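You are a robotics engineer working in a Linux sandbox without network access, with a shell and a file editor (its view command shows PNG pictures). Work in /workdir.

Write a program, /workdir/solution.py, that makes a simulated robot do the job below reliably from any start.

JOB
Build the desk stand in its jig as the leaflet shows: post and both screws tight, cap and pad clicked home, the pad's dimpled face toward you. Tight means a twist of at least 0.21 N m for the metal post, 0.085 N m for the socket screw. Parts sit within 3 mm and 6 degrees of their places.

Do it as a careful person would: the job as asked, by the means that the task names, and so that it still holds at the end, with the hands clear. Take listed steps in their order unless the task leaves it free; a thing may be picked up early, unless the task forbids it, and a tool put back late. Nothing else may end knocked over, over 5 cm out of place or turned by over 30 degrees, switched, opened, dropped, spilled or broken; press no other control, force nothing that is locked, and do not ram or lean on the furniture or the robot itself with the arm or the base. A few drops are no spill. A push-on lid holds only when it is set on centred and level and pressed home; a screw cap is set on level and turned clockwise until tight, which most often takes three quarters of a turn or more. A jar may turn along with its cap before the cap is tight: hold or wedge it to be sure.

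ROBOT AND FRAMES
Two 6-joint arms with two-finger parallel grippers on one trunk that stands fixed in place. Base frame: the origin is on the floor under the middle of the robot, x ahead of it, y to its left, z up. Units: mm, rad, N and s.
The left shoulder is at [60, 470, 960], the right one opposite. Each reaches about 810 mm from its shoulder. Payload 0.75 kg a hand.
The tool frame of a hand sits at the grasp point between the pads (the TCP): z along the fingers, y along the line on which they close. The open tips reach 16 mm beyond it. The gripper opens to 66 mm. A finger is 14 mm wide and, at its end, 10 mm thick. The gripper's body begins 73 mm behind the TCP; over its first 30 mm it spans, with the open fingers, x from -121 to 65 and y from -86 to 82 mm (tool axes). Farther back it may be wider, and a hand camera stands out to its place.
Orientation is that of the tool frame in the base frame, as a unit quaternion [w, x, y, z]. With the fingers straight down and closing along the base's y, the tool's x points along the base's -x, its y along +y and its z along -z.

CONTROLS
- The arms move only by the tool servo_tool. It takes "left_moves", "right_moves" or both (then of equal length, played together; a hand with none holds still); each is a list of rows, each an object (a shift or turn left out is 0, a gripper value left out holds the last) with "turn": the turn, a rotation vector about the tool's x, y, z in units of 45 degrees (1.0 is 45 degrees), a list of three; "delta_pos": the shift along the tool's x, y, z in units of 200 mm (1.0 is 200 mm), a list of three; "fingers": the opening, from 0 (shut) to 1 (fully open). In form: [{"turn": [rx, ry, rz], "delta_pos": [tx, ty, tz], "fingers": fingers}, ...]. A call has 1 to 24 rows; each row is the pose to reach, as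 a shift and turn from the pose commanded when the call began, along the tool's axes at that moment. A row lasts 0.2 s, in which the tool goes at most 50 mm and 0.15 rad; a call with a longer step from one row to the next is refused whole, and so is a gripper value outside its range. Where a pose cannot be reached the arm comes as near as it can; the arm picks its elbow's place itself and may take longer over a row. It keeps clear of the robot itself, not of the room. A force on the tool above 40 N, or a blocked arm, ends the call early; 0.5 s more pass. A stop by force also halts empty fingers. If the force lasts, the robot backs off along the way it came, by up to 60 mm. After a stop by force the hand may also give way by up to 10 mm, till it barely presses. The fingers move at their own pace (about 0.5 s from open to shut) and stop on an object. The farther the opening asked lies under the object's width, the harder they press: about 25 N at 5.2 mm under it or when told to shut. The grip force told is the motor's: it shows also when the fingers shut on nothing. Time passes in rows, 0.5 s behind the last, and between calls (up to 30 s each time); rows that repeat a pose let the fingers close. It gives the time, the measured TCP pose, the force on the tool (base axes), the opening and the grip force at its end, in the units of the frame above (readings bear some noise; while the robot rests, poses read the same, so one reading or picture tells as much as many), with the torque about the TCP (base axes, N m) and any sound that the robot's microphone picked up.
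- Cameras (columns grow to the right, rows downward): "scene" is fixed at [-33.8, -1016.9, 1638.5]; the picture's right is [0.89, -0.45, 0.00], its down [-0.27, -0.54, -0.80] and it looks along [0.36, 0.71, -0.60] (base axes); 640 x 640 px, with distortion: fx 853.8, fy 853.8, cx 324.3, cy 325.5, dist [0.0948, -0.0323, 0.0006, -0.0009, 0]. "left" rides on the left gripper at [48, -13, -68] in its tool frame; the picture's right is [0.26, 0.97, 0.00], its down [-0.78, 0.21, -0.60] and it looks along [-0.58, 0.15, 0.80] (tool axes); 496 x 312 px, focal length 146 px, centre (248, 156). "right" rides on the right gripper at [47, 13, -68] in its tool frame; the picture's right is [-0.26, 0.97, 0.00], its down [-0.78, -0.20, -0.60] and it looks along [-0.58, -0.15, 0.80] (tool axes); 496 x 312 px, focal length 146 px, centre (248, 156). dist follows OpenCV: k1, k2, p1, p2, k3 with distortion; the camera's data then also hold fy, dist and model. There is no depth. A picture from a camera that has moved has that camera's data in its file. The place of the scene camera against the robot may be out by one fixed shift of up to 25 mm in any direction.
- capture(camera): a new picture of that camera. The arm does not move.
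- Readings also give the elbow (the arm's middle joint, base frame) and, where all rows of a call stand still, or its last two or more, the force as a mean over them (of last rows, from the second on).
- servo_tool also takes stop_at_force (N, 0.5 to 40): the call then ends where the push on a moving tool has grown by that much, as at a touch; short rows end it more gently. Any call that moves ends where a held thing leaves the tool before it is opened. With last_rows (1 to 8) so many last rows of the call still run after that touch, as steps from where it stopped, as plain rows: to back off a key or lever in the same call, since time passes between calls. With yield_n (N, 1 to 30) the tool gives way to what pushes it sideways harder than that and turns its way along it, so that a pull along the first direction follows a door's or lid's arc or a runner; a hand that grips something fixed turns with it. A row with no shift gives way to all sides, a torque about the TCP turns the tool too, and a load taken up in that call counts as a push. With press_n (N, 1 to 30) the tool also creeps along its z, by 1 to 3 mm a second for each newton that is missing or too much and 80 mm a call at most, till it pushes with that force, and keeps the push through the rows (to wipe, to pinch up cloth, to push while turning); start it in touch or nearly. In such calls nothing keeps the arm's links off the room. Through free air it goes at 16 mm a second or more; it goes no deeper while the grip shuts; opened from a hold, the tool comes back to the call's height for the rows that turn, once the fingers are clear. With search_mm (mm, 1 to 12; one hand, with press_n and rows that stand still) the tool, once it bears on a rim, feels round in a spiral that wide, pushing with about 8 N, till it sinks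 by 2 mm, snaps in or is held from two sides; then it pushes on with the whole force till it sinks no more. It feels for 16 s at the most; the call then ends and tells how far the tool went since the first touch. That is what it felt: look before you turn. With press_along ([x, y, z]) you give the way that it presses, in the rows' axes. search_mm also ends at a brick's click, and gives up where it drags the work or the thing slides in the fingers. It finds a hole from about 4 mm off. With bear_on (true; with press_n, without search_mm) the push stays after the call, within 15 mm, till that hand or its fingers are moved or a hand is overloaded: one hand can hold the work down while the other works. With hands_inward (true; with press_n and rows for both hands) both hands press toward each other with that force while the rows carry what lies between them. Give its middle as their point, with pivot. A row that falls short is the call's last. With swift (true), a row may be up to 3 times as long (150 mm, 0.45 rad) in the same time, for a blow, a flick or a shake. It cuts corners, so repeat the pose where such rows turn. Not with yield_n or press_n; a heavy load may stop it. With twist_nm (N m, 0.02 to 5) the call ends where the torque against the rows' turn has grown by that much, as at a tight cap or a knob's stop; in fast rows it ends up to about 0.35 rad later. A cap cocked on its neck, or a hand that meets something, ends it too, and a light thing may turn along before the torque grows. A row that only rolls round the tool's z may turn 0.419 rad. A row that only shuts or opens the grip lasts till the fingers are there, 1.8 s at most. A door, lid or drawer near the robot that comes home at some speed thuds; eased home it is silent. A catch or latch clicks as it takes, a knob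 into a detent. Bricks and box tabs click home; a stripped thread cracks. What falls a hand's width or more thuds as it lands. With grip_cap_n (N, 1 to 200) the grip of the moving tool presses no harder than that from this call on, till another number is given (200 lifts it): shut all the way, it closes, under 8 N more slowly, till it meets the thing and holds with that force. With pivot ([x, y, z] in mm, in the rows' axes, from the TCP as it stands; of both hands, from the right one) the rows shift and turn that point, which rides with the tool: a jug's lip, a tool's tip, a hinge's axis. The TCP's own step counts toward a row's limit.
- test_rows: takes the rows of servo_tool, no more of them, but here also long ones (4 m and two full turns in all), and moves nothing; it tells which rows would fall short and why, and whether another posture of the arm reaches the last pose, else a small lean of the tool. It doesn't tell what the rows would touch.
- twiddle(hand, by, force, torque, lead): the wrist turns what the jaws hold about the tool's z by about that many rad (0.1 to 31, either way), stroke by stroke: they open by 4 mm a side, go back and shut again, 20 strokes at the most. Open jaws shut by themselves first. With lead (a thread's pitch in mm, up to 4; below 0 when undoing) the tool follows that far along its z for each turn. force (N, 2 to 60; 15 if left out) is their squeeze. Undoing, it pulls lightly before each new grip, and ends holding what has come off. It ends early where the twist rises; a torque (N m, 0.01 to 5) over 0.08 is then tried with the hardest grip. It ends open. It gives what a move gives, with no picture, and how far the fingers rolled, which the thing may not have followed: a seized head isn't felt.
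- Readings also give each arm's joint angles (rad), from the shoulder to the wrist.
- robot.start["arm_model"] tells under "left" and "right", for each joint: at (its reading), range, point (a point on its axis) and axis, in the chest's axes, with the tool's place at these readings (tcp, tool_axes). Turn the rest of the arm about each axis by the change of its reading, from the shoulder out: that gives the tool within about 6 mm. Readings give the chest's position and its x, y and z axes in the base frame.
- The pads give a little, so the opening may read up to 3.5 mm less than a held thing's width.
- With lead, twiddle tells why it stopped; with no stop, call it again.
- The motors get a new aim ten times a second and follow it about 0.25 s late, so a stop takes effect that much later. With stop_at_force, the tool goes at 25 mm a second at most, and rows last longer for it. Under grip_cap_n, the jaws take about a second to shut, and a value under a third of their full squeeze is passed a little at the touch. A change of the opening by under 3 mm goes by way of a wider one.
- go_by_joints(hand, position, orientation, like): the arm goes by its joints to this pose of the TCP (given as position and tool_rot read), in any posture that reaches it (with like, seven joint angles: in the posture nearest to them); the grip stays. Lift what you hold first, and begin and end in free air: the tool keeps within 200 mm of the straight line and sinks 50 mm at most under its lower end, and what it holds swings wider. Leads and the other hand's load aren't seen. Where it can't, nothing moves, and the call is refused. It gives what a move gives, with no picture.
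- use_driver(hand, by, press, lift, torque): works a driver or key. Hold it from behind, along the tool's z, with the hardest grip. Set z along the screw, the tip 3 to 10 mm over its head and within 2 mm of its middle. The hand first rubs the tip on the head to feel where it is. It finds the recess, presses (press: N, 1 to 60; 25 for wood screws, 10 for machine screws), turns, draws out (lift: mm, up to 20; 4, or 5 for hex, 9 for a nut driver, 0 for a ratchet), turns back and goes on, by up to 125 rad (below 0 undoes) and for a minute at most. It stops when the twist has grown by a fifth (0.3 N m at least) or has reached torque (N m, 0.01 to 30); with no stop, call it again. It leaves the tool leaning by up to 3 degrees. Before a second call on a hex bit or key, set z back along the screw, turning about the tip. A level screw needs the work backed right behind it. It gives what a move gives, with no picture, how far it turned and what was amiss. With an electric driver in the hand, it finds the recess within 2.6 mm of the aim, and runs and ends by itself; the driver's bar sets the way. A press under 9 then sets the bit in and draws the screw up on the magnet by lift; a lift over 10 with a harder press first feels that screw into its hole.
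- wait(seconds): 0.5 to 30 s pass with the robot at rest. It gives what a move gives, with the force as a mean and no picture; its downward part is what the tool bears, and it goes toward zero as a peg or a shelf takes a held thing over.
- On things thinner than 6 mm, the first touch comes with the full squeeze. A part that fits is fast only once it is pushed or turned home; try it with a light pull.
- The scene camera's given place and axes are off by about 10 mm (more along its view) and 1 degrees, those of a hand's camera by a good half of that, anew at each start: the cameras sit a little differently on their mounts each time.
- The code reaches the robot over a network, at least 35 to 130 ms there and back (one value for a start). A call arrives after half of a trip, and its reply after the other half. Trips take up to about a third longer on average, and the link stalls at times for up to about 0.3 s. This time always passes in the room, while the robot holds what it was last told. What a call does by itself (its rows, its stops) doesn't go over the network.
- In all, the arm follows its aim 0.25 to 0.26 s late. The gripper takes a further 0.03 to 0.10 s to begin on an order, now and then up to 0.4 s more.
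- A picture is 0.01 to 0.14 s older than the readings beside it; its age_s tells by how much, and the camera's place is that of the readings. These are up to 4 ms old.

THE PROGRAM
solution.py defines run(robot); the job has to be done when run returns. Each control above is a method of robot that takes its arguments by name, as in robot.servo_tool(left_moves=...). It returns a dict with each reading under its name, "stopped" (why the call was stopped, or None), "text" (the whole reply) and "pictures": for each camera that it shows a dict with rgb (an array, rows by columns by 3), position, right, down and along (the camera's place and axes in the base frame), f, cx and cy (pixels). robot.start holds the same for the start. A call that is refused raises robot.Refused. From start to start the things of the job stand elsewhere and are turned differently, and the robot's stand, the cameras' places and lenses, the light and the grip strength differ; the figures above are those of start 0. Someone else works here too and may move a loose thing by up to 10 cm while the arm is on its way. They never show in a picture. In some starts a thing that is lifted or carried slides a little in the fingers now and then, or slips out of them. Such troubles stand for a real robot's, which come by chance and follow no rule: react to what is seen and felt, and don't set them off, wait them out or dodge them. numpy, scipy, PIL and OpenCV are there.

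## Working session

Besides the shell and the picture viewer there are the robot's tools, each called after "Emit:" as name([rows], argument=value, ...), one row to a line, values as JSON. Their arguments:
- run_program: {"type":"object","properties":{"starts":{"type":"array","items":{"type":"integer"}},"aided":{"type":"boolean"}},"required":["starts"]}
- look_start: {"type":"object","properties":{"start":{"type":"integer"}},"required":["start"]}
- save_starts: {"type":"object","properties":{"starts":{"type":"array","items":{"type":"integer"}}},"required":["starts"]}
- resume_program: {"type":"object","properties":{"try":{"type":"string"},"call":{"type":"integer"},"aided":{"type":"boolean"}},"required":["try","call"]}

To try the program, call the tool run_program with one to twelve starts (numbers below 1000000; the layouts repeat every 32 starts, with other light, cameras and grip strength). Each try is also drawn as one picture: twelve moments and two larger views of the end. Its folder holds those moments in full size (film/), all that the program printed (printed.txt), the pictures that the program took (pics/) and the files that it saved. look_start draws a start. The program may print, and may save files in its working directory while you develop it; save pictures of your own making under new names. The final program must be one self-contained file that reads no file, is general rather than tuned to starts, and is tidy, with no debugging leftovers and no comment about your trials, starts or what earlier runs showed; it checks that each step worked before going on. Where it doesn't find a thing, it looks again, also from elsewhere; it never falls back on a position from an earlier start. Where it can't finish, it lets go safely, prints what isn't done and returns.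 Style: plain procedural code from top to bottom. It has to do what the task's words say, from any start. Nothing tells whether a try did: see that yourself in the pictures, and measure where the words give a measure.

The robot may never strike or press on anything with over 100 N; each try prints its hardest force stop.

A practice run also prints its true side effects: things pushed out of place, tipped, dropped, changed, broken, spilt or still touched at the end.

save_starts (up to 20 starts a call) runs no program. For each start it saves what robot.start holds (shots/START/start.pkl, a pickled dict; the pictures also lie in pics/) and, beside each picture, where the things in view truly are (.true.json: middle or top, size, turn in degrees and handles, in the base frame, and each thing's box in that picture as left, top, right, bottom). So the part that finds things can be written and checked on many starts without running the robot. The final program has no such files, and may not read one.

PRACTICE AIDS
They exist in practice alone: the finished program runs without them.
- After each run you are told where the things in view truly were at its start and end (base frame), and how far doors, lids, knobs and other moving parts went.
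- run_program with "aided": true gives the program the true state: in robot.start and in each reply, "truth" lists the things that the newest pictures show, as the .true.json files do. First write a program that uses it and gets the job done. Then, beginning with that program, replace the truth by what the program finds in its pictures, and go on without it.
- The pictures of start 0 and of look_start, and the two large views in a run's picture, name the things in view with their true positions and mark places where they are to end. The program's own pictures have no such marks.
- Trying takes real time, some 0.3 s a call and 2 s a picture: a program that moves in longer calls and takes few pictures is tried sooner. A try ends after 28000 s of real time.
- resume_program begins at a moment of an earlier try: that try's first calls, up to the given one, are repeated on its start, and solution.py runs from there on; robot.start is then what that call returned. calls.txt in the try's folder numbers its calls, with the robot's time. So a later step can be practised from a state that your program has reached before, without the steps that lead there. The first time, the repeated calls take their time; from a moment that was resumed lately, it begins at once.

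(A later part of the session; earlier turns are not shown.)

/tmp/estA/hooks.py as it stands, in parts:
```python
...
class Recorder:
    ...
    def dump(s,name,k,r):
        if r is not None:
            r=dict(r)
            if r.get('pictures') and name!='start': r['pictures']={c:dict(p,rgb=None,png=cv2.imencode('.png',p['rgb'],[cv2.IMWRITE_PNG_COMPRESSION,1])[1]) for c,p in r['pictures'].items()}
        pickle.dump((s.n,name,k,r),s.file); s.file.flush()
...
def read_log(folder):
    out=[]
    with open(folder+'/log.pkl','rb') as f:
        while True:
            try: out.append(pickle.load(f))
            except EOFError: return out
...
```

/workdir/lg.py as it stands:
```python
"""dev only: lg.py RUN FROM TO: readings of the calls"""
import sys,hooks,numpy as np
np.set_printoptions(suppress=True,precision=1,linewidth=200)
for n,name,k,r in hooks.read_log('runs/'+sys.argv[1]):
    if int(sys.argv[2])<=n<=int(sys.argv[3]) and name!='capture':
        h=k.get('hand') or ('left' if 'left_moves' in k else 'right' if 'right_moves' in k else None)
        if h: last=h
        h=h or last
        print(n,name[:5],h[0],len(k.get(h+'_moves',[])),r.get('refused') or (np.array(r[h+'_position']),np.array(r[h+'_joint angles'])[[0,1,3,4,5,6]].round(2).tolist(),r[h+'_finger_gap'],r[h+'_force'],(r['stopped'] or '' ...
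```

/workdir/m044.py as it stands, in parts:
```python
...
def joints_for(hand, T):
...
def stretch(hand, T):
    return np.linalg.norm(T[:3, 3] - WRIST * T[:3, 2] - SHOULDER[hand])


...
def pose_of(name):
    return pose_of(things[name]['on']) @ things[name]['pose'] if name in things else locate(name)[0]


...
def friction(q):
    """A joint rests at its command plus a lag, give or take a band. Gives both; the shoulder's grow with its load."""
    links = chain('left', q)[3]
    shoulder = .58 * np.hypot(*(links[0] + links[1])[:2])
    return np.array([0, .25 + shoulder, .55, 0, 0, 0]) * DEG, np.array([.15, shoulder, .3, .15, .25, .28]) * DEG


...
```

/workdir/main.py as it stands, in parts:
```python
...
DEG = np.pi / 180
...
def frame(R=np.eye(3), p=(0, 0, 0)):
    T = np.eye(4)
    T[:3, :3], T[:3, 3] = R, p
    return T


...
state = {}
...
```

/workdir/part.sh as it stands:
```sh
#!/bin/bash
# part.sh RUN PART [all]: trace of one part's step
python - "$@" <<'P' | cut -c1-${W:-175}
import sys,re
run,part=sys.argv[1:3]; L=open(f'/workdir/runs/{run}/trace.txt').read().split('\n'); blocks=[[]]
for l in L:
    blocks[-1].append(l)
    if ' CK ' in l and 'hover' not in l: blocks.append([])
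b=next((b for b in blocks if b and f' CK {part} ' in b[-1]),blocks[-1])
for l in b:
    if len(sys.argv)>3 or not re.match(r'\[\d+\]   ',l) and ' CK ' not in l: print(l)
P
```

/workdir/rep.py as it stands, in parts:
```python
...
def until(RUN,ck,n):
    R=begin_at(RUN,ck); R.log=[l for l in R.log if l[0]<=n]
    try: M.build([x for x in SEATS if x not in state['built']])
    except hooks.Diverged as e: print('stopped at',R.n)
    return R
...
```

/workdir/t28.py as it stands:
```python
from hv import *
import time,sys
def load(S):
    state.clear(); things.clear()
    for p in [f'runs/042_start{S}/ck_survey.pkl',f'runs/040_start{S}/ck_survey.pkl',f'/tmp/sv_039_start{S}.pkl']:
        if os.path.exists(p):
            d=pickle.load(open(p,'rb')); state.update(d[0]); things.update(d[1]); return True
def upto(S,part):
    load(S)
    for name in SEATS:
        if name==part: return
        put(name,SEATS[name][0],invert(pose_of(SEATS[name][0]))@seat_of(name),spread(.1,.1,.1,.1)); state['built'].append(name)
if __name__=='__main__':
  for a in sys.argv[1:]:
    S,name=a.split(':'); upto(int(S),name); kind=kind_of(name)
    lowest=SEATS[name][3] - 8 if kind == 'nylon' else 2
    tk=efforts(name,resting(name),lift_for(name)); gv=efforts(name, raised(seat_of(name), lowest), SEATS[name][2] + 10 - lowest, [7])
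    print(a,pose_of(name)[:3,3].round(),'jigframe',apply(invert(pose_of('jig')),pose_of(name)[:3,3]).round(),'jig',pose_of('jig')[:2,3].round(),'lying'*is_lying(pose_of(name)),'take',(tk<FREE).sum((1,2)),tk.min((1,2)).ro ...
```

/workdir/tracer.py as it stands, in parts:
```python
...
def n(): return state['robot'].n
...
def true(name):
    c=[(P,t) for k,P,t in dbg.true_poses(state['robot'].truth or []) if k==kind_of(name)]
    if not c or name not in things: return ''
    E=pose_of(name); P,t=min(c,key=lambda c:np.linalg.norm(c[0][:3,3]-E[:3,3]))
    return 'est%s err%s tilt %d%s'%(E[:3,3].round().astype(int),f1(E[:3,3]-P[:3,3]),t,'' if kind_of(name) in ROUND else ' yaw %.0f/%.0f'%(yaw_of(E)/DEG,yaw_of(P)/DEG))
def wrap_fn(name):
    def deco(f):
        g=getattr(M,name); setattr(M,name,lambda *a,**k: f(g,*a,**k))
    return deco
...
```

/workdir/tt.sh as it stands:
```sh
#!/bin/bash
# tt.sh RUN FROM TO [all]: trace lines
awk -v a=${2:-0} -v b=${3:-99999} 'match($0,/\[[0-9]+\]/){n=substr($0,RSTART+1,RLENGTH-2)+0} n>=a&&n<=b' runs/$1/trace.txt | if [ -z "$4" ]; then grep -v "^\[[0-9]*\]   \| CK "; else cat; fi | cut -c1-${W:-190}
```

```bash
cd /workdir; cat > t36.py <<'P'
from rep import *
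import sys
run,ck,a,b=sys.argv[1],sys.argv[2],int(sys.argv[3]),int(sys.argv[4])
for fn in ('steer','swing'):
    def f(g,hand,*x,fn=fn,**k):
        g(hand,*x,**k)
        if a<=tr.n()<=b and state['command'][hand] is not None:
            q=state['joints'][hand]; c=joints_for(hand,state['command'][hand])
            print(tr.n(),fn,hand[0],'q-c',((q-c)/DEG).round(2),'lag',(friction(q)[0]/DEG).round(2)[1:3],(friction(q)[1]/DEG).round(2)[1:3],'q',(q/DEG).round(1)[1:3],'z %.1f'%pose_of(hand)[2,3],'st %.0f'%stretch(hand,state['command'][hand]),state['reply'][hand+'_force'])
    tr.wrap_fn(fn)(f)
until(run,ck,b)
P
grep " CK " runs/044_start21/trace.txt | tail -12 | head -6; CODE=m044 python t36.py 044_start21 nylon2 1235 1285 | cut -c1-170
```

```text
[1363] CK securescrew1 1716 2117
[1383] CK holder_hover 1747 2141
[1435] CK holder 1793 2204
[1459] CK secureholder 1827 2251
[1485] CK cup2_hover 1862 2279
[1536] CK cup2 1912 2331
1235 swing r q-c [-0.03  0.43  0.24 -0.06  0.04 -0.04] lag [1.34 0.55] [1.09 0.3 ] q [49.  37.8] z 929.9 st 590 [0.8, 0.6, 2.8]
1238 swing r q-c [ 0.02  0.22  0.45 -0.16 -0.14  0.09] lag [1.34 0.55] [1.09 0.3 ] q [48.7 38.4] z 929.6 st 589 [0.3, 0.4, 2.0]
1241 swing r q-c [ 0.11  0.43  0.11 -0.36  0.18  0.2 ] lag [1.34 0.55] [1.09 0.3 ] q [48.8 38.3] z 928.4 st 589 [-0.6, -0.3, 2.4]
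1243 steer r q-c [ 0.08  0.54  0.03  0.13  0.19 -1.07] lag [1.34 0.55] [1.09 0.3 ] q [48.9 38.4] z 927.6 st 589 [-5.5, -8.7, 0.6]
1245 steer r q-c [ 0.03  1.31  0.17 -0.01  0.14  0.43] lag [1.34 0.55] [1.09 0.3 ] q [49.  37.8] z 929.7 st 590 [0.6, 0.8, -0.5]
1249 swing r q-c [ 0.16  0.68  0.02 -0.24  0.26  0.15] lag [1.34 0.55] [1.09 0.3 ] q [49.2 38.1] z 926.7 st 589 [-7.1, -11.1, -0.5]
1252 swing r q-c [ 0.1   0.59  0.27 -0.23  0.23  0.14] lag [1.34 0.55] [1.09 0.3 ] q [49.2 37.7] z 928.1 st 590 [2.0, 1.4, 2.1]
1255 swing r q-c [ 0.04  0.49 -0.   -0.04  0.35 -0.03] lag [1.34 0.55] [1.09 0.3 ] q [49.3 37. ] z 930.9 st 591 [1.1, 0.1, 3.0]
1258 swing r q-c [ 0.11  0.33  0.45 -0.3  -0.27 -0.01] lag [1.34 0.55] [1.09 0.3 ] q [49.  38.1] z 928.3 st 590 [-2.8, -3.3, 0.3]
1260 steer r q-c [ 0.01  1.33 -0.05  0.    0.36 -0.91] lag [1.34 0.55] [1.09 0.3 ] q [49.1 37.4] z 931.1 st 590 [-6.6, -10.1, -3.4]
1261 steer r q-c [ 0.02  1.38 -0.04 -0.08  0.53  0.27] lag [1.34 0.55] [1.09 0.3 ] q [49.1 36.8] z 933.9 st 591 [-6.5, -9.4, -4.2]
1263 steer r q-c [ 0.04  1.29  0.24 -0.15  0.3   0.45] lag [1.34 0.55] [1.09 0.3 ] q [49.1 36.5] z 935.9 st 591 [-4.7, -6.8, -2.8]
1267 swing r q-c [ 0.1   0.63  0.14 -0.32  0.18 -0.02] lag [1.34 0.55] [1.09 0.3 ] q [49.2 37.8] z 927.7 st 590 [1.2, 2.4, 1.6]
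1270 swing r q-c [ 0.17  0.29  0.42 -0.18 -0.16 -0.1 ] lag [1.34 0.55] [1.09 0.3 ] q [49.  37.6] z 930.8 st 590 [-0.9, -1.4, 0.7]
1273 swing r q-c [ 0.07  0.52 -0.09 -0.18  0.46  0.28] lag [1.34 0.55] [1.09 0.3 ] q [49.1 37.7] z 929.8 st 590 [0.4, 0.8, 1.8]
1276 swing r q-c [ 0.13  0.18  0.62 -0.39 -0.25  0.34] lag [1.34 0.55] [1.09 0.3 ] q [48.9 38.2] z 929.1 st 590 [0.0, -0.4, 2.2]
1278 steer r q-c [ 0.02  1.29  0.45  0.    0.12 -0.07] lag [1.34 0.55] [1.09 0.3 ] q [48.9 38. ] z 929.7 st 590 [-3.3, -4.8, -3.1]
1279 steer r q-c [ 0.04  1.28  0.28  0.06  0.17 -0.76] lag [1.34 0.55] [1.09 0.3 ] q [48.9 37.8] z 930.7 st 590 [-1.0, -2.7, -1.9]
1280 steer r q-c [ 0.04  1.3   0.25  0.06  0.26 -0.99] lag [1.34 0.55] [1.09 0.3 ] q [48.9 37.8] z 930.7 st 590 [-2.1, -4.1, -2.1]
1281 steer r q-c [ 0.04  1.31  0.46  0.02 -0.11 -0.93] lag [1.34 0.55] [1.09 0.3 ] q [48.9 38. ] z 929.5 st 590 [4.7, 6.1, 3.1]
1282 steer r q-c [ 0.03  1.19  0.79  0.05 -0.32 -0.83] lag [1.34 0.55] [1.09 0.3 ] q [48.8 38.3] z 928.9 st 590 [7.2, 11.5, 5.8]
1283 steer r q-c [ 0.05  1.17  0.1   0.05  0.37 -0.87] lag [1.34 0.55] [1.09 0.3 ] q [48.8 37.7] z 932.7 st 590 [-7.6, -10.0, -3.2]
1284 steer r q-c [ 0.02  1.34  0.35 -0.03  0.44  0.05] lag [1.34 0.55] [1.09 0.3 ] q [48.8 37.5] z 933.8 st 590 [-5.1, -7.5, -4.2]
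stopped at 1285
```

```bash
cd /workdir; cat > t37.py <<'P'
import sys,os; os.environ['OPENBLAS_NUM_THREADS']='1'
import hooks,numpy as np,pickle
from main import *
rows=[]
for run in sorted(x for x in os.listdir('runs') if x[:3] in('043','044')):
    if not os.path.exists(f'runs/{run}/trace.txt'): continue
    h=[]
    try:
      for n,name,k,r in hooks.read_log('runs/'+run):
        h.append((name,k)); h=h[-4:]
        if name=='wait' and len(h)>=3 and h[-2][0]==h[-3][0]=='go_by_joints' and 'refused' not in r:
            k=h[-2][1]; hand=k['hand']; T=frame(Rotation.from_quat(np.roll(k['orientation'],-1)).as_matrix(),k['position'])
            c=joints_for(hand,T)
            Tr=frame(Rotation.from_quat(np.roll(r[hand+'_tool_rot'],-1)).as_matrix(),r[hand+'_position']); q=joints_for(hand,Tr)
            rows.append((run,hand,q,c,stretch(hand,T)))
    except Exception as e: print(run,e)
pickle.dump(rows,open('/tmp/rows.pkl','wb'))
P
python t37.py; python - <<'P'
import pickle,numpy as np
rows=pickle.load(open('/tmp/rows.pkl','rb')); D=np.pi/180
import collections
g=collections.defaultdict(list)
for run,hand,q,c,s in rows: g[run,hand].append((s,*((q-c)/D)))
for k,v in g.items():
    v=np.array(v); o=''
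    if len(v)<40: continue
    for lo,hi in ((0,500),(500,560),(560,582),(582,610)):
        w=v[(v[:,0]>=lo)&(v[:,0]<hi)]
        o+=' | %3d '%len(w)+(' '.join('%5.2f'%x for x in np.percentile(w[:,3],[10,50,90])) if len(w)>4 else ' '*17)
    print(k[0][1:3]+k[0][9:].ljust(2),k[1][0],o)
P
```

```text
4312 r  |  32 -0.23  0.04  0.33 |  89 -0.08  0.15  0.37 |   2                   |   0                  
4312 l  |  11 -0.17 -0.05  0.09 |  12 -0.23  0.23  0.37 |  21 -0.16  0.21  0.59 |   0                  
4313 r  |  52 -0.16  0.10  0.30 |  66 -0.09  0.20  0.41 |  15 -0.18  0.28  0.52 |   0                  
4313 l  |   4                   |  22 -0.08  0.20  0.38 |  18 -0.08  0.27  0.61 |   0                  
4315 l  |  18 -0.02  0.11  0.27 |  52 -0.02  0.25  0.50 |  37 -0.42 -0.02  0.35 |   0                  
4318 r  |  42 -0.05  0.14  0.33 |  65 -0.10  0.16  0.39 |  23 -0.04  0.35  0.67 |   0                  
4318 l  |  12 -0.08  0.06  0.16 |  37 -0.06  0.21  0.50 |  39 -0.07  0.28  0.62 |   0                  
4342 l  |   6 -0.08  0.04  0.09 |  23  0.06  0.23  0.56 |  32 -0.08  0.32  0.50 |   0                  
4342 r  |  18 -0.14  0.12  0.33 |  61 -0.25  0.05  0.35 |  46 -0.02  0.29  0.68 |   1                  
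4354 l  |  11 -0.12  0.12  0.21 |  17  0.15  0.32  0.50 |  39  0.02  0.27  0.59 |   0                  
4354 r  |  15 -0.12  0.02  0.18 | 103 -0.28  0.12  0.30 |  58 -0.20  0.15  0.50 |   2                  
4360 r  | 112 -0.08  0.15  0.35 |  41 -0.07  0.18  0.37 |   0                   |   0                  
4362 l  |   6 -0.19 -0.07  0.08 |  28 -0.24  0.25  0.49 |  33 -0.04  0.33  0.64 |   1                  
4362 r  |  15 -0.20 -0.01  0.13 |  44 -0.13  0.12  0.45 |  31 -0.09  0.18  0.60 |   3                  
4363 l  |   6 -0.06  0.06  0.19 |  46  0.05  0.26  0.47 |  39 -0.02  0.22  0.48 |   0                  
4415 l  |  17 -0.03  0.12  0.34 |  29  0.00  0.20  0.55 |  18 -0.09  0.29  0.60 |  11 -0.15  0.39  0.66
442  l  |  22 -0.05  0.07  0.23 |  53 -0.33 -0.03  0.24 |   0                   |   0                  
4421 l  |  19 -0.09  0.04  0.23 |  85 -0.14  0.17  0.41 |  22 -0.18  0.25  0.52 |   0                  
4421 r  |  19 -0.08  0.17  0.30 |  54 -0.02  0.25  0.44 |  25 -0.05  0.27  0.50 |  51 -0.07  0.28  0.84
4425 r  | 136 -0.04  0.16  0.34 |  41 -0.04  0.14  0.57 |  20 -0.04  0.32  0.54 |   0                  
4425 l  |   5 -0.16 -0.00  0.11 |  13  0.07  0.27  0.46 |  26 -0.12  0.28  0.57 |   0                  
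4429 l  |   9 -0.07  0.05  0.11 |  49 -0.10  0.14  0.38 |  17 -0.20  0.20  0.37 |   0                  
4429 r  |  15 -0.15  0.03  0.26 |  17 -0.11  0.08  0.20 |  19 -0.03  0.27  0.47 |  46 -0.13  0.39  0.93
4442 l  |   7 -0.18  0.05  0.13 |  20 -0.00  0.19  0.41 |  39 -0.20  0.16  0.49 |   0                  
4442 r  |  28  0.02  0.21  0.32 | 152 -0.06  0.20  0.40 |  38 -0.09  0.24  0.53 |   2                  
445  l  |   9 -0.05  0.12  0.24 |  20  0.01  0.18  0.32 |  24 -0.09  0.22  0.47 |   0                  
445  r  |  77  0.00  0.18  0.35 |  71 -0.12  0.18  0.43 |  12 -0.06  0.12  0.39 |   0                  
4462 l  |   6 -0.06  0.07  0.22 |  36 -0.06  0.20  0.45 |  25  0.03  0.31  0.60 |   0                  
4462 r  |  10 -0.28 -0.09  0.09 |  39 -0.13  0.16  0.46 |  28 -0.11  0.11  0.47 |   5 -0.12  0.01  0.48
4463 r  |  42 -0.13  0.08  0.24 |  78 -0.11  0.14  0.36 |  88 -0.14  0.19  0.53 |   0                  
4463 l  |   7 -0.07  0.11  0.17 |  40  0.01  0.22  0.45 |  47 -0.01  0.28  0.60 |   4                  
448  r  |  27 -0.19  0.03  0.30 |  83 -0.08  0.12  0.33 |  22 -0.17  0.09  0.43 |   1                  
448  l  |  25 -0.15  0.22  0.35 |  29  0.01  0.33  0.64 |  54 -0.06  0.28  0.47 |   0                  
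```

```bash
cd /workdir; sed -i 's/^for n,name/last="right"\nfor n,name/' lg.py; ./tt.sh 044_start63 1425 1520 all | cut -c1-200; python lg.py 044_start63 1472 1494 | grep -v "go_by" | cut -c1-200
```

```text
[1428]   settle 1 (0.1 -0.6 0.2) trim (-0.7 -0.5 0.4) stretch 552
ahead -0.3 lat 2.3 turned 11.9 [1430] stroke 2.98 gap 8.9 F 23 d(-0.9 0.3 -0.5) z 912.4 M 0.02 [('arm', [366, -15, 892], 4, -89), ('soc', [366, -46, 909], 4, 146)]
[1435]   settle 1 (-0.4 0.4 0.2) trim (-0.5 -0.8 0.3) stretch 552
ahead -0.2 lat 2.3 turned 14.9 [1437] stroke 2.98 gap 8.9 F 23 d(0.9 -1.1 -0.9) z 912.0 M 0.00 [('arm', [366, -15, 892], 4, -88), ('soc', [367, -46, 908], 4, -27)]
[1440]   look r screw1:0.48
[1443]   settle 1 (0.5 -0.2 0.2) trim (-0.7 -0.6 0.2) stretch 552
ahead -0.5 lat 1.7 turned 17.9 [1445] stroke 2.99 gap 9.1 F 23 d(-0.5 0.6 -0.8) z 911.9 M 0.05 [('arm', [366, -15, 892], 4, -88), ('soc', [367, -46, 907], 4, 163)]
[1448]   look r screw1:0.55
[1451]   settle 1 (0.2 -0.3 -0.1) trim (-0.9 -0.5 0.2) stretch 552
ahead -0.3 lat 1.4 turned 20.9 [1453] stroke 2.98 gap 8.9 F 23 d(-0.5 1.0 -0.8) z 911.4 M -0.01 [('arm', [366, -15, 892], 4, -88), ('soc', [366, -46, 907], 4, -2)]
[1458]   settle 1 (-0.6 0.4 -0.1) trim (-0.6 -0.7 0.3) stretch 552
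ahead 0.1 lat 1.4 turned 23.8 [1460] stroke 2.97 gap 8.6 F 23 d(1.1 -0.3 -0.4) z 910.9 M 0.02 [('arm', [366, -15, 892], 4, -88), ('soc', [367, -46, 907], 4, -171)]
[1463]   look r screw1:0.59
[1466]   settle 1 (-0.2 0.5 0.1) trim (-0.5 -1.0 0.2) stretch 552
ahead -0.1 lat 1.9 turned 26.8 [1468] stroke 2.98 gap 8.3 F 23 d(-0.5 0.0 -0.0) z 911.1 M -0.03 [('arm', [366, -15, 892], 3, -89), ('soc', [366, -45, 907], 3, 16)]
[1471]   look r screw1:0.58
[1474]   settle 1 (0.1 0.6 0.2) trim (-0.5 -1.3 0.1) stretch 552
ahead -0.1 lat 1.1 turned 29.8 [1476] stroke 2.98 gap 8.8 F 23 d(-0.0 0.6 0.1) z 911.3 M -0.01 [('arm', [366, -15, 892], 1, -89), ('soc', [366, -45, 907], 1, -155)]
[1478] order servo_tool RuntimeError('an arm was stopped') None
[1478] !! Trouble: an arm was stopped
[1484]   look r screw1:0.47
[1486]   look r screw1:0.57
[1488]   look r screw1:0.54
[1491]   settle 1 (0.4 -0.3 -0.4) trim (-0.7 -1.1 0.4) stretch 553
ahead 0.1 lat -0.2 turned 32.8 [1493] stroke 2.97 gap 8.8 F 23 d(-1.0 1.4 0.2) z 911.6 M 0.01 [('arm', [365, -16, 892], 0, -89), ('soc', [366, -46, 908], 0, 35)]
[1496]   look r screw1:0.57
[1497] order go_by_joints RuntimeError('an arm was stopped') None
[1497] !! Trouble: an arm was stopped
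[1503]   look r screw1:0.51
[1505]   look r screw1:0.52
[1507]   look r screw1:0.50
[1510]   settle 1 (0.1 0.1 -0.1) trim (-0.8 -1.1 0.4) stretch 554
ahead 0.6 lat 0.3 turned 35.8 [1512] stroke 1.24 gap 8.8 F 22 d(0.8 0.3 -0.1) z 912.7 M 0.06 [('arm', [365, -15, 892], 0, -89), ('soc', [366, -45, 908], 0, -22)]
[1515]   look r screw1:0.50
[1518]   settle 1 (-0.5 0.2 -0.0) trim (-0.5 -1.3 0.4) stretch 553
1474 wait r 0 (array([368.9, -45.5, 926.9]), [0.96, 0.64, 1.06, -0.05, 1.44, -0.64], 19.6, [1.0, 1.1, 3.8], '')
1475 servo r 2 (array([368.9, -45.8, 926.4]), [0.96, 0.64, 1.06, -0.05, 1.44, -0.64], 8.8, [0.1, -1.2, 2.5], '')
1476 servo r 11 (array([368.8, -44.7, 926.5]), [0.96, 0.64, 1.05, -0.05, 1.44, 2.34], 8.8, [1.0, 0.3, 4.4], '')
1477 servo r 2 (array([368.4, -44.9, 924.4]), [0.96, 0.65, 1.05, -0.05, 1.44, 2.35], 21.1, [-3.0, -4.6, 0.0], '')
1478 servo r 9 (array([369.1, -44.2, 925.7]), [0.96, 0.65, 1.05, -0.05, 1.44, -0.34], 18.8, [-0.3, -0.2, -0.7], 'stopped in row 9 (right hand): the held thing left the tool; the commanded pose is now 
1479 servo r 2 (array([368.4, -45.1, 925.9]), [0.96, 0.65, 1.05, -0.05, 1.45, -0.34], 25.1, [-4.0, -5.1, -1.4], '')
1481 wait r 0 (array([368.1, -45.7, 926.1]), [0.96, 0.65, 1.05, -0.05, 1.46, -0.34], 25.1, [0.2, 0.0, 0.1], '')
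1482 servo r 7 (array([368.3, -45.3, 963.1]), [0.96, 0.63, 0.95, -0.05, 1.56, -0.35], 25.1, [0.0, 0.0, -3.0], '')
1483 servo r 9 (array([368.3, -45.6, 955.4]), [0.96, 0.63, 0.97, -0.05, 1.54, -0.63], 24.1, [0.6, 1.5, 3.2], '')
1485 servo r 6 (array([368.6, -45.3, 938.3]), [0.96, 0.64, 1.02, -0.05, 1.48, -0.63], 24.1, [1.2, 2.1, 2.8], '')
1487 servo r 8 (array([368.9, -45.4, 929.7]), [0.96, 0.65, 1.04, -0.05, 1.46, -0.63], 20.0, [0.2, 1.8, 2.1], '')
1491 wait r 0 (array([369.1, -46. , 926.9]), [0.96, 0.64, 1.05, -0.05, 1.45, -0.63], 20.0, [0.2, 2.6, 1.8], '')
1492 servo r 2 (array([369. , -46.1, 926.5]), [0.96, 0.64, 1.05, -0.05, 1.45, -0.63], 8.8, [-0.7, -0.7, 2.3], '')
1493 servo r 11 (array([368. , -44.2, 926.7]), [0.96, 0.65, 1.05, -0.05, 1.45, 2.34], 8.8, [-3.7, -5.1, 0.8], '')
1494 servo r 2 (array([367.6, -44.6, 925. ]), [0.96, 0.65, 1.05, -0.05, 1.45, 2.35], 21.2, [-2.9, -4.9, -0.2], '')
```

```bash
cd /workdir; grep " CK " runs/044_start5/trace.txt | grep -v hover | tr '\n' ' '; cat > t38.py <<'P'
from rep import *
import cProfile,pstats,time
t=time.process_time()
pr=cProfile.Profile(); pr.enable()
until('044_start5','post',800)
pr.disable(); print(time.process_time()-t)
pstats.Stats(pr).sort_stats('cumtime').print_stats(45)
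P
CODE=m044 python t38.py | grep -v tracer | cut -c1-140 | head -60; cat hooks.py
```

```text
[61] CK survey 134 202 [61] CK clear_jig 134 202 [119] CK foot 195 264 [283] CK weight1 486 570 [338] CK weight2 545 630 [381] CK dome 595 689 [527] CK post 778 929 [596] CK sleeve 862 1040 [665] CK collar 944 1148 [731] CK cap 1016 1247 [790] CK nylon1 1084 1302 [859] CK arm 1204 1427 [920] CK cup1 1270 1491 [966] CK nylon2 1327 1542 [1237] CK screw1 1641 2037 [1264] CK securescrew1 1672 2083 [1316] CK holder 1732 2142 [1370] CK cup2 1792 2212 [1712] CK screw2 2202 2777 [1768] CK pad 2260 2846 [1793] CK securepad 2291 2890 [1794] CK withdraw 2296 2892 stopped at 800
57.986220587
         15767789 function calls (15513613 primitive calls) in 58.039 seconds

   Ordered by: cumulative time
   List reduced from 475 to 45 due to restriction <45>

   ncalls  tottime  percall  cumtime  percall filename:lineno(function)
        1    0.017    0.017   58.039   58.039 /workdir/rep.py:13(until)
        1    0.000    0.000   57.803   57.803 /workdir/m044.py:2223(build)
        5    0.000    0.000   57.797   11.559 /workdir/m044.py:2203(persist)
        5    0.000    0.000   57.797   11.559 /workdir/m044.py:2176(fit)
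        5    0.000    0.000   46.523    9.305 /workdir/m044.py:2147(take)
        5    0.001    0.000   41.614    8.323 /workdir/m044.py:1569(plan_carry)
       50    0.329    0.007   41.574    0.831 /workdir/m044.py:1494(efforts)
     4969    0.146    0.000   35.507    0.007 /workdir/m044.py:1016(arm_room)
     2457    0.044    0.000   35.225    0.014 /workdir/m044.py:1490(grip_room)
     7371    0.112    0.000   35.180    0.005 /workdir/m044.py:1491(<genexpr>)
       40    0.001    0.000   31.162    0.779 /workdir/m044.py:1550(relay)
     5004    3.713    0.001   26.255    0.005 /workdir/m044.py:1001(room_round)
      579    0.002    0.000   12.519    0.022 /workdir/m044.py:740(support_of)
      579    0.069    0.000   12.509    0.022 /workdir/m044.py:721(track)
   122017    7.364    0.000   11.952    0.000 /workdir/m044.py:250(clearance)
       48    0.002    0.000   11.897    0.248 /workdir/m044.py:776(track_all)
      548    0.100    0.000   11.652    0.021 /workdir/m044.py:698(match)
        4    0.000    0.000    9.488    2.372 /workdir/m044.py:1881(insert)
       28    0.001    0.000    9.255    0.331 /workdir/m044.py:1655(look_at_load)
    39819    0.527    0.000    9.166    0.000 /workdir/m044.py:994(arm_points)
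   479516    8.307    0.000    8.307    0.000 {method 'reduce' of 'numpy.ufunc' objects}
       23    0.000    0.000    7.917    0.344 /workdir/m044.py:1673(watch_load)
   117769    3.819    0.000    7.549    0.000 /workdir/m044.py:117(joints_for)
      285    0.546    0.002    5.134    0.018 /workdir/m044.py:660(search)
      833    0.384    0.000    5.042    0.006 /workdir/m044.py:597(visible_edges)
        4    0.000    0.000    4.838    1.210 /workdir/m044.py:1771(line_up)
    57235    0.165    0.000    4.257    0.000 /workdir/m044.py:1023(joints_allow)
        4    0.000    0.000    4.052    1.013 /workdir/m044.py:1745(bring)
   175931    3.948    0.000    3.948    0.000 /workdir/m044.py:54(apply)
        3    0.000    0.000    3.428    1.143 /workdir/m044.py:1816(enter)
     1096    2.360    0.002    3.317    0.003 /workdir/m044.py:641(widened)
   166381    0.127    0.000    3.257    0.000 {method 'max' of 'numpy.ndarray' objects}
    46526    1.345    0.000    3.187    0.000 /workdir/m044.py:103(chain)
       15    0.000    0.000    3.013    0.201 /workdir/m044.py:787(look)
        5    0.000    0.000    2.833    0.567 /workdir/m044.py:1599(approach)


"""dev only: records calls, replays them offline"""
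import pickle, os, json, cv2, numpy as np
from PIL import Image
class Refused(Exception): pass
class Recorder:
    def __init__(s,robot,first=0):
        s.robot=robot; s.start=robot.start; s.Refused=robot.Refused; s.n=first; s.file=open('log.pkl','wb'); s.truth=robot.start.get('truth')
        s.dump('start',{},robot.start)
    def dump(s,name,k,r):
        if r is not None:
            r=dict(r)
            if r.get('pictures') and name!='start': r['pictures']={c:dict(p,rgb=None,png=cv2.imencode('.png',p['rgb'],[cv2.IMWRITE_PNG_COMPRESSION,1])[1]) for c,p in r['pictures'].items()}
        pickle.dump((s.n,name,k,r),s.file); s.file.flush()
    def __getattr__(s,name):
        def call(**k):
            s.n+=1
            try: r=getattr(s.robot,name)(**k)
            except s.Refused as e:
                s.dump(name,k,{'refused':str(e)}); raise
            if r.get('truth'): s.truth=r['truth']
            s.dump(name,k,r); return r
        return call
def read_log(folder):
    out=[]
    with open(folder+'/log.pkl','rb') as f:
        while True:
            try: out.append(pickle.load(f))
            except EOFError: return out
def with_rgb(folder,n,r):
    r=dict(r)
    if r.get('pictures'):
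        r['pictures']={c:(p if p['rgb'] is not None else dict(p,rgb=cv2.imdecode(p['png'],1))) for c,p in r['pictures'].items()}
    return r
class Diverged(BaseException): pass
class Replay:
    Refused=Refused
    def __init__(s,folder,after=None):
        s.folder=folder; s.log=read_log(folder); s.start=s.log[0][3]; s.i=0; s.n=s.log[0][0]; s.truth=s.start.get('truth')
        if after is not None: s.i=[l[0] for l in s.log].index(after); s.n=after
    def __getattr__(s,name):
        def call(**k):
            s.i+=1
            if s.i>=len(s.log) or s.log[s.i][1]!=name: raise Diverged(s.n)
            s.n,_,_,r=s.log[s.i]
            if 'refused' in r: raise Refused(r['refused'])
            if r.get('truth'): s.truth=r['truth']
            return with_rgb(s.folder,s.n,r)
        return call
```

```bash
cd /workdir; ./part.sh 044_start25 post | grep -v "^ahead\|stroke" | head -40; ./tt.sh 044_start63 860 1110 | cut -c1-165 | head -60
```

```text
[348] PLAN post left cost 2.1 tilt 30 w 32  
[354] approach post False 0.35 est[632 242 750] err(-0.5 2.4 -0.0) tilt 0
[358] seen_close post True [632. 242. 750.] 45 45 11 7 6 8 9 8 11 9 7 8 10 11 45  est[633 242 750] err(0.5 1.8 -0.0) tilt 0
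[358] find_again post   est[633 242 750] err(0.5 1.8 -0.0) tilt 0
[358] PLAN post left cost 2.1 tilt 30 w 32  
[362] approach post False 0.35 est[632 242 750] err(-0.5 2.3 -0.0) tilt 0
[366] seen_close post True [632. 242. 750.] 44 44 11 10 7 7 8 8 11 9 7 7 9 9 44  est[632 242 750] err(0.4 2.0 0.0) tilt 0
[366] find_again post   est[632 242 750] err(0.4 2.0 0.0) tilt 0
[366] PLAN post left cost 2.1 tilt 30 w 32  
[370] approach post False 0.33 est[631 243 750] err(-0.8 2.5 -0.0) tilt 0
[374] seen_close post True [631. 243. 750.] 44 44 13 9 6 8 9 7 13 9 7 8 10 11 44  est[632 242 750] err(0.1 2.3 0.0) tilt 0
[374] find_again post   est[632 242 750] err(0.1 2.3 0.0) tilt 0
[374] PLAN post left cost 2.1 tilt 30 w 32  
[378] approach post False 0.34 est[631 243 750] err(-0.6 2.9 0.0) tilt 0
[382] seen_close post True [631. 243. 750.] 44 44 12 11 6 7 8 7 11 9 7 7 9 11 44  est[632 242 750] err(0.5 2.4 0.0) tilt 0
[382] find_again post   est[632 242 750] err(0.5 2.4 0.0) tilt 0
[382] PLAN post left cost 2.1 tilt 30 w 32  
[386] approach post False 0.36 est[632 243 750] err(-0.3 3.0 -0.0) tilt 0
[390] seen_close post True [632. 243. 750.] 44 44 13 11 6 7 8 7 11 7 7 9 9 10 45  est[632 243 750] err(0.4 2.8 0.0) tilt 0
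[390] find_again post   est[632 243 750] err(0.4 2.8 0.0) tilt 0
[390] PLAN post left cost 2.1 tilt 30 w 32  
[394] approach post False 0.33 est[632 243 750] err(-0.3 3.3 0.0) tilt 0
[398] seen_close post True [632. 243. 750.] 44 44 10 8 5 7 9 7 12 9 7 7 8 11 44  est[632 243 750] err(0.5 3.1 0.0) tilt 0
[398] find_again post   est[632 243 750] err(0.5 3.1 0.0) tilt 0
[398] PLAN post left cost 2.1 tilt 30 w 32  
[402] approach post False 0.33 est[632 244 750] err(-0.2 3.6 0.0) tilt 0
[402] !! Trouble: the post could not be taken
[406] seen_close post True [632. 244. 750.] 44 44 13 11 6 7 9 8 13 10 7 8 9 10 44  est[633 243 750] err(0.7 3.2 0.0) tilt 0
[406] find_again post   est[633 243 750] err(0.7 3.2 0.0) tilt 0
[406] PLAN post left cost 2.1 tilt 30 w 32  
[410] approach post False 0.34 est[632 244 750] err(-0.0 3.8 -0.0) tilt 0
[414] seen_close post True [632. 244. 750.] 44 44 12 10 6 7 8 7 13 8 6 7 10 11 44  est[633 244 750] err(0.7 3.6 0.0) tilt 0
[414] find_again post   est[633 244 750] err(0.7 3.6 0.0) tilt 0
[414] PLAN post left cost 2.1 tilt 30 w 32  
[418] approach post True 0.37 est[632 244 750] err(-0.2 4.0 -0.0) tilt 0
[427] grasp post left gap 30.8 F 32.6
[429] pick post   gap 30.7 est[628 245 772] err(-1.6 3.8 0.1) tilt 1
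[434] bring post  (-1.2 1.3 16.2) gap 30.7 est[365 -91 816] err(-0.3 3.1 -0.3) tilt 0
[459] (-1.2 1.3 16.2) lined (-0.7 0.9 12.1) play (0.2 0.2 -0.2 0.2 -0.3 0.0)
s6:3.1 s4:2.9 [463] enter post True (-0.1 0.3 6.1) gap 30.7 est[366 -92 806] err(1.9 2.2 -0.4) tilt 0
s6:4.2 s4:0.6 [863]   look r arm:0.47 in(-29.9 0.9 10.0) lean(0.2 -0.1) (1.2 -0.1 15.0)
[863] enter arm False (1.2 -0.1 15.0) gap 17.3 est[366 -41 905] err(-0.9 1.7 1.9) tilt 4 yaw -90/-91
[867] bring arm  (1.0 1.4 23.8) gap 17.3 est[366 -39 914] err(-0.1 1.4 2.7) tilt 4 yaw -90/-91
[904] (1.0 1.4 23.8) lined (0.9 1.7 22.0) play (-0.2 0.1 0.5 -0.4 -0.8 0.2)
s6:4.9 s5:0.8 [909]   look r arm:0.47 in(-29.7 0.9 9.9) lean(0.2 0.4) (1.4 2.0 15.7)
[931] (1.4 2.0 15.7) lined (-0.1 2.5 19.6) play (-0.3 -0.0 0.3 -0.4 -0.9 0.3)
s6:2.9 s3:0.3 [936]   look r arm:0.46 in(-29.7 0.9 9.8) lean(0.1 -0.1) (0.8 2.8 15.9)
[961] (0.8 2.8 15.9) lined (1.7 0.0 18.8) play (-0.3 0.0 0.2 -0.4 -0.9 0.2)
s6:2.4 s2:0.3 [966]   look r arm:0.47 in(-29.6 0.9 9.7) lean(0.3 -0.1) (2.2 -0.0 15.5)
[991] (2.2 -0.0 15.5) lined (-0.6 1.4 18.2) play (-0.2 0.0 0.0 -0.3 -1.0 0.2)
s6:1.2 [994]   look r arm:0.46 in(-29.5 0.9 9.6) lean(-0.1 -0.3) (-0.0 2.0 16.6)
[1019] (-0.0 2.0 16.6) lined (1.9 1.8 19.5) play (-0.2 0.1 -0.2 -0.2 -0.8 0.4)
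s6:2.8 s3:0.3 [1024]   look r arm:0.47 in(-29.5 0.9 9.6) lean(0.1 -0.1) (2.3 1.6 15.8)
[1024] enter arm False (2.3 1.6 15.8) gap 16.9 est[367 -38 906] err(-0.6 2.0 2.8) tilt 4 yaw -90/-91
[1024] !! Trouble: the arm did not go home
s6:2.0 [1035]   look r arm:0.46
[1035] set_down arm   est[ 419 -228  750] err(0.4 4.0 0.1) tilt 0 yaw -92/-93
[1035] centre collar   est[365  10 876] err(-0.2 4.5 1.3) tilt 3 yaw -91/-86
[1035] PLAN arm right cost 2.6 tilt 12 w 17.5  
[1039] approach arm True 0.46 est[ 419 -227  750] err(0.6 4.4 0.2) tilt 0 yaw -93/-93
[1045] grasp arm right gap 16.9 F 23.2
[1047] pick arm   gap 16.9 est[ 421 -224  778] err(0.9 6.5 2.4) tilt 1 yaw -93/-93
[1051] bring arm  (2.1 2.5 28.8) gap 16.9 est[367 -38 919] err(0.1 4.9 -0.1) tilt 1 yaw -90/-90
[1082] (2.1 2.5 28.8) lined (0.5 1.8 20.7) play (-0.1 0.1 0.3 -0.4 -0.6 0.5)
s6:5.6 s3:0.6 s3:0.2 [1089]   look r arm:0.48 in(-32.2 -0.0 13.1) lean(0.2 -0.1) (0.7 1.7 13.8)
[1089] enter arm True (0.7 1.7 13.8) gap 16.9 est[366 -38 904] err(-0.3 4.3 -0.1) tilt 1 yaw -90/-90
s6:0.8 [1092] (1.7 1.2 12.9) wiggle 4.2: 0.6 (3.7 0.7 12.3)
[1093] (3.7 0.7 12.3) wiggle 7.0: 4.4 (4.1 -1.0 7.5)
s6:2.2 s2:0.1 [1098]   look r arm:0.47 in(-32.2 0.4 11.2) lean(1.0 -2.1) (4.7 0.0 5.4)
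[1101] glide (-3.9 -0.4 13.9)
s6:8.3 s6:2.9 s6:0.5 [1107] lower arm True (-4.0 -1.5 1.5) gap 17.1 est[361 -41 892] err(-0.7 2.4 1.2) tilt 4 yaw -90/-91
[1107] insert arm  (-4.0 -1.5 1.5) gap 17.1 est[361 -41 892] err(-0.7 2.4 1.2) tilt 4 yaw -90/-91
[1110] shows_seated arm False 0.29 lie(0.5 2.7 1.9 1.7 -0.1 -3.2) est[365 -40 892] err(1.7 3.6 0.7) tilt 4 yaw -91/-91
```

```bash
cd /workdir; ./tt.sh 044_start63 640 864 all | cut -c1-165 | grep -v settle | tail -48; R=044 G=.6 C="(150,0,370,180)" S=2 N=4 python mp.py 63:752 63:810 63:863 63:1024 29:856 29:853 5:966 8:1000
```

```text
[717]   look l nylon1:0.57 in(1.2 0.1 8.7) lean(0.9 -0.4) (-0.6 -0.9 23.3)
[717] (-0.7 -1.6 27.9) lined (-0.6 -0.9 23.3) play (0.5 1.1 0.5 -0.4 -1.2 0.4)
s6:6.6 [719] insert nylon1 -1.09390260439568 (0.0 0.4 16.6) gap 22.9 est[366 -41 904] err(0.7 5.1 0.7) tilt 4
[722]   look l nylon1:0.58
[722] shows_seated nylon1 True 0.58 lie(0.1 -0.0 0.2 0.6 -0.1 -15.5) est[365 -41 887] err(-0.0 3.8 -0.6) tilt 1
[723]   look l nylon1:0.57
[723] shows_seated nylon1 True 0.57 lie(0.1 -0.0 0.1 0.4 -0.1 -15.1) est[365 -41 888] err(-0.1 3.8 -0.5) tilt 1
[723] let_go nylon1 True  est[365 -41 888] err(-0.1 3.8 -0.5) tilt 1
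[723] CK nylon1 916 1200
[723] centre collar   est[366   9 876] err(0.2 4.4 -0.3) tilt 1 yaw -91/-91
[723] PLAN arm right cost 2.6 tilt 12 w 17.5  
[726]   look r arm:0.49
[728]   look r arm:0.46
[728] approach arm True 0.46 est[ 418 -231  750] err(0.2 4.4 0.1) tilt 0 yaw -91/-92
[730]   look r arm:0.40
[737] grasp arm right gap 17.0 F 22.5
[739]   look r arm:0.40 in(-33.0 -0.2 10.8) lean(-1.2 -3.7) 
[739] pick arm   gap 17.0 est[ 417 -228  779] err(1.3 6.5 2.6) tilt 0 yaw -91/-91
[741]   look r arm:0.44 in(-32.1 -0.4 12.9) lean(0.1 3.4) (1.2 -1.4 36.1)
[743]   look r arm:0.43 in(-31.8 -0.3 12.9) lean(-0.4 -0.7) (1.2 2.7 29.4)
[743] bring arm  (1.2 2.7 29.4) gap 17.0 est[366 -38 919] err(0.1 4.1 -0.2) tilt 1 yaw -90/-90
[743] CK arm_hover 950 1232
[750]   look r arm:0.48 in(-31.6 -0.2 12.5) lean(-0.3 -0.7) (1.7 0.6 19.6)
[754]   look r arm:0.47 in(-31.4 -0.1 12.2) lean(0.0 -0.6) (0.5 1.4 20.1)
[764]   look r arm:0.47 in(-31.3 -0.0 12.0) lean(-0.2 -0.7) (0.5 1.5 20.1)
[771]   look r arm:0.44 in(-31.2 0.0 11.9) lean(-0.0 -0.6) (0.2 1.5 20.2)
[771] (1.2 2.7 29.4) lined (0.2 1.5 20.2) play (-0.3 0.3 0.5 -0.2 -1.2 0.4)
s6:4.6 s4:0.5 [776]   look r arm:0.48 in(-31.0 0.1 11.7) lean(0.4 -0.4) (1.1 0.9 14.8)
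[783]   look r arm:0.48 in(-30.9 0.3 11.4) lean(0.2 -0.7) (0.3 1.1 17.3)
[793]   look r arm:0.46 in(-30.8 0.3 11.2) lean(0.0 -0.8) (0.5 1.8 20.7)
[800]   look r arm:0.46 in(-30.7 0.4 10.9) lean(-0.1 -0.9) (0.2 1.2 20.9)
[810]   look r arm:0.46 in(-30.6 0.5 10.7) lean(0.1 -0.4) (0.8 1.4 21.9)
[810] (1.1 0.9 14.8) lined (0.8 1.4 21.9) play (-0.3 -0.0 0.3 -0.2 -1.2 0.4)
s6:3.7 s4:0.1 [815]   look r arm:0.48 in(-30.3 0.7 10.3) lean(0.6 -0.8) (1.3 1.8 17.8)
[819]   look r arm:0.45 in(-30.2 0.7 10.3) lean(-0.1 -0.3) (1.1 2.8 19.6)
[823]   look r arm:0.45 in(-30.1 0.8 10.3) lean(-0.0 -0.1) (0.8 2.9 18.6)
[827]   look r arm:0.45 in(-30.1 0.8 10.3) lean(-0.0 -0.2) (1.2 2.9 19.4)
[831]   look r arm:0.46 in(-30.0 0.8 10.3) lean(-0.2 -0.3) (1.1 2.8 19.8)
[831] (1.3 1.8 17.8) lined (1.1 2.8 19.8) play (-0.3 0.1 0.3 -0.2 -0.8 0.1)
[832] go_by_joints  pop F [-7.1, -10.0, 1.1] gap 17.0 (1.1 2.8 19.8)
s6:3.3 s3:0.2 [836]   look r arm:0.47 in(-29.9 0.8 10.1) lean(0.1 -0.1) (1.6 2.9 15.1)
[840]   look r arm:0.47 in(-29.9 0.8 10.2) lean(-0.2 -0.4) (0.4 0.2 19.2)
[844]   look r arm:0.49 in(-29.9 0.8 10.2) lean(-0.3 -0.5) (0.3 -0.1 18.5)
[848]   look r arm:0.47 in(-29.9 0.8 10.1) lean(-0.3 -0.5) (-0.0 0.1 18.9)
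[858]   look r arm:0.46 in(-29.9 0.8 10.1) lean(-0.2 -0.4) (0.9 0.2 20.6)
[858] (1.6 2.9 15.1) lined (0.9 0.2 20.6) play (-0.3 0.3 0.6 -0.3 -1.8 0.2)
s6:4.2 s4:0.6 [863]   look r arm:0.47 in(-29.9 0.9 10.0) lean(0.2 -0.1) (1.2 -0.1 15.0)
[863] enter arm False (1.2 -0.1 15.0) gap 17.3 est[366 -41 905] err(-0.9 1.7 1.9) tilt 4 yaw -90/-91
```

View /workdir/v/a.png

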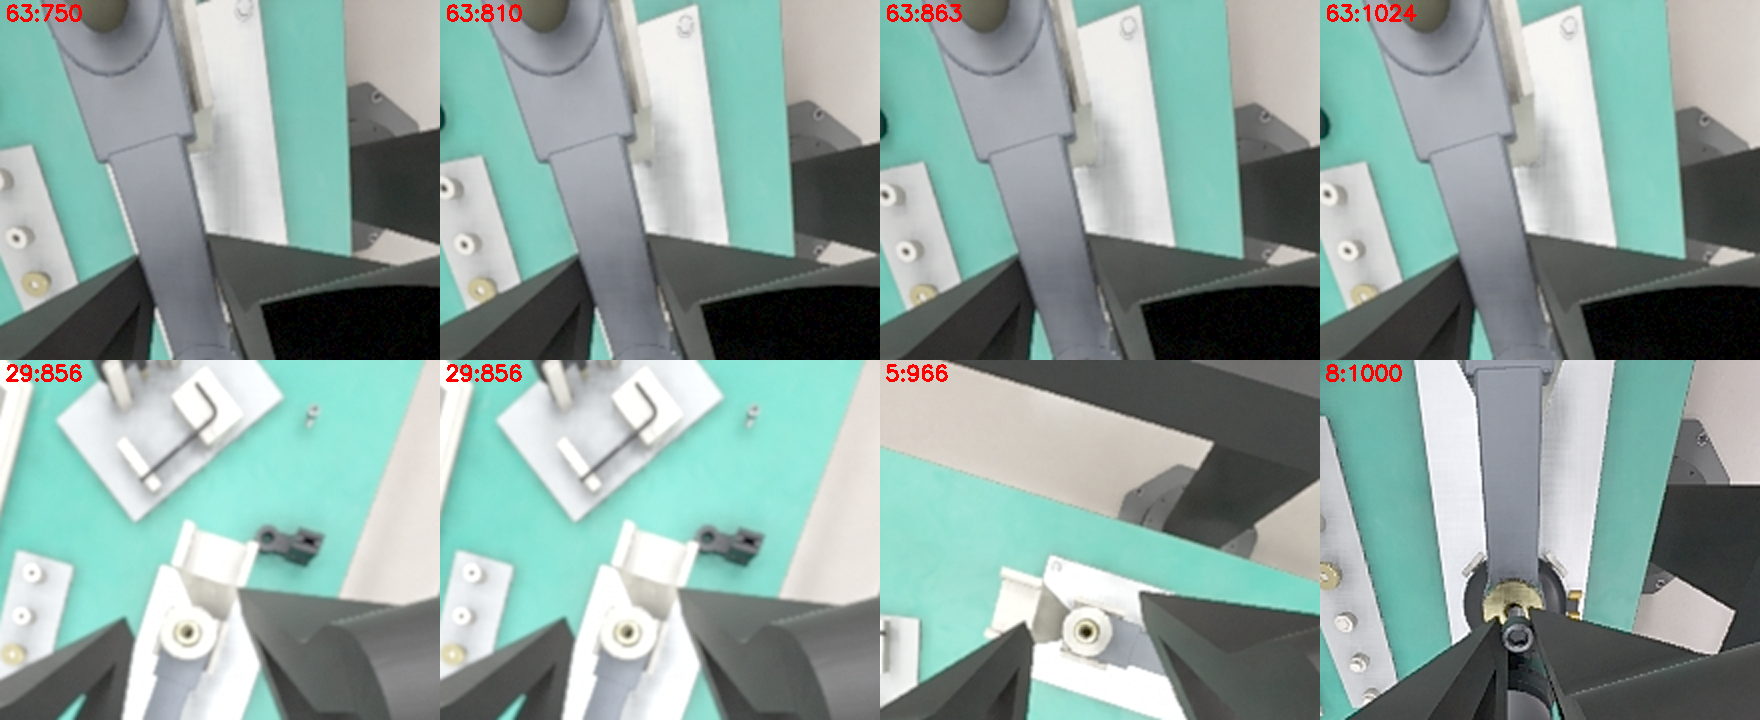

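```bash
cd /workdir; grep -n "DRAG\|!!" runs/044_start62/trace.txt | cut -c1-250; cat t27.py; python - <<'P'
import json
d=json.load(open('/workdir/shots/30/pics/000_scene.true.json')) if __import__('os').path.exists('/workdir/shots/30/pics/000_scene.true.json') else None
import os; print(os.listdir('/workdir/shots/30'), os.listdir('/workdir/shots/30/pics'))
P
```

```text
558:[1242] ## DRAGGED for holder est[ 570 -395  760] err(5.7 -1.1 0.5) tilt 0 yaw -91/-91 
559:[1242] !! Trouble: no grip reaches the holder
560:[1244] !! Trouble: no grip reaches the holder
561:[1244] !! Trouble: no grip reaches the holder
562:[1244] !! Trouble: no grip reaches the holder
563:[1244] !! Trouble: no grip reaches the holder
564:[1244] !! Trouble: no grip reaches the holder
565:[1244] !! Not done: holder, cup2, screw2, pad
from t28 import *
def fixmat():
    for name in NAMES[len(FIXTURES):]:
        if name in things and things[name]['on'] is None:
            cells = (apply(pose_of(name), OUTLINE[kind_of(name)])[:, :2] - BENCH[::2]) / CELL
            cv2.fillConvexPoly(state['mat'], cv2.convexHull(cells[:, ::-1].round().astype(np.int32)), 1)
def carry(name,aside=False):
    s=''; w={'cost':0}
    rack = pose_of('rack'); x, y, _ = apply(invert(rack), pose_of(name)[:3, 3])
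    plate = apply(rack @ at(y=-DRAG), outline_of(SHAPES['rack'][:1]))
    if not state['dragged'] and abs(x)<150 and y>25:
        e=efforts(name, resting(name)).min(); r=room_round(plate, ['rack', 'pad']).min(); s+='(%.0f,%.0f)'%(e,r)
        if e>7 and r>2: things['rack']['pose']=rack@at(y=-DRAG); state['dragged']=True; s+='DRAG'
    try:
        for attempt in range(4):
            w=plan_carry(name,attempt>2,aside); T=grip_pose(name,w)
            s+='%s%.0f/%.0f'%(w['hand'][0],w['cost'],np.arccos(-T[2,2])/DEG)
            r=grip_room(name,w['hand'],[T],w['width']+8,25)[0]
            if r<3: s+='[%.0f]'%r
            if w['spot'] is None: break
            s+='>'; put_loose(name,w['spot']@at(yaw=w['turn']))
            if aside: break
    except RuntimeError as e: s+='FAIL'
    return [name+':'+s] if '>' in s or 'FAIL' in s or '(' in s or '[' in s or w['cost']>9 else []
for S in map(int,sys.argv[1:]):
    load(S); state['dragged']=False; fixmat(); out=[]; t=time.time()
    for name in SCREWS:
        if name in things:
            x, y, _ = apply(invert(pose_of('jig')), pose_of(name)[:3, 3])
            if np.hypot(x, y) < 68 or (0 < x < 125 and abs(y) < 45): out+=['aside']+carry(name,True)
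    for name in SEATS:
        if name not in things: out.append(name+':?')
        else: out+=carry(name)
        put(name,SEATS[name][0],invert(pose_of(SEATS[name][0]))@seat_of(name),spread(.1,.1,.1,.1)); state['built'].append(name)
    print(S,' '.join(out),'%.0fs'%(time.time()-t),flush=True)
['start.pkl', 'pics'] ['000_scene.png', '000_left.json', '000_left.png', '000_scene.json', '000_scene.true.json', '000_right.true.json', '000_right.png', '000_left.true.json', '000_right.json']
```

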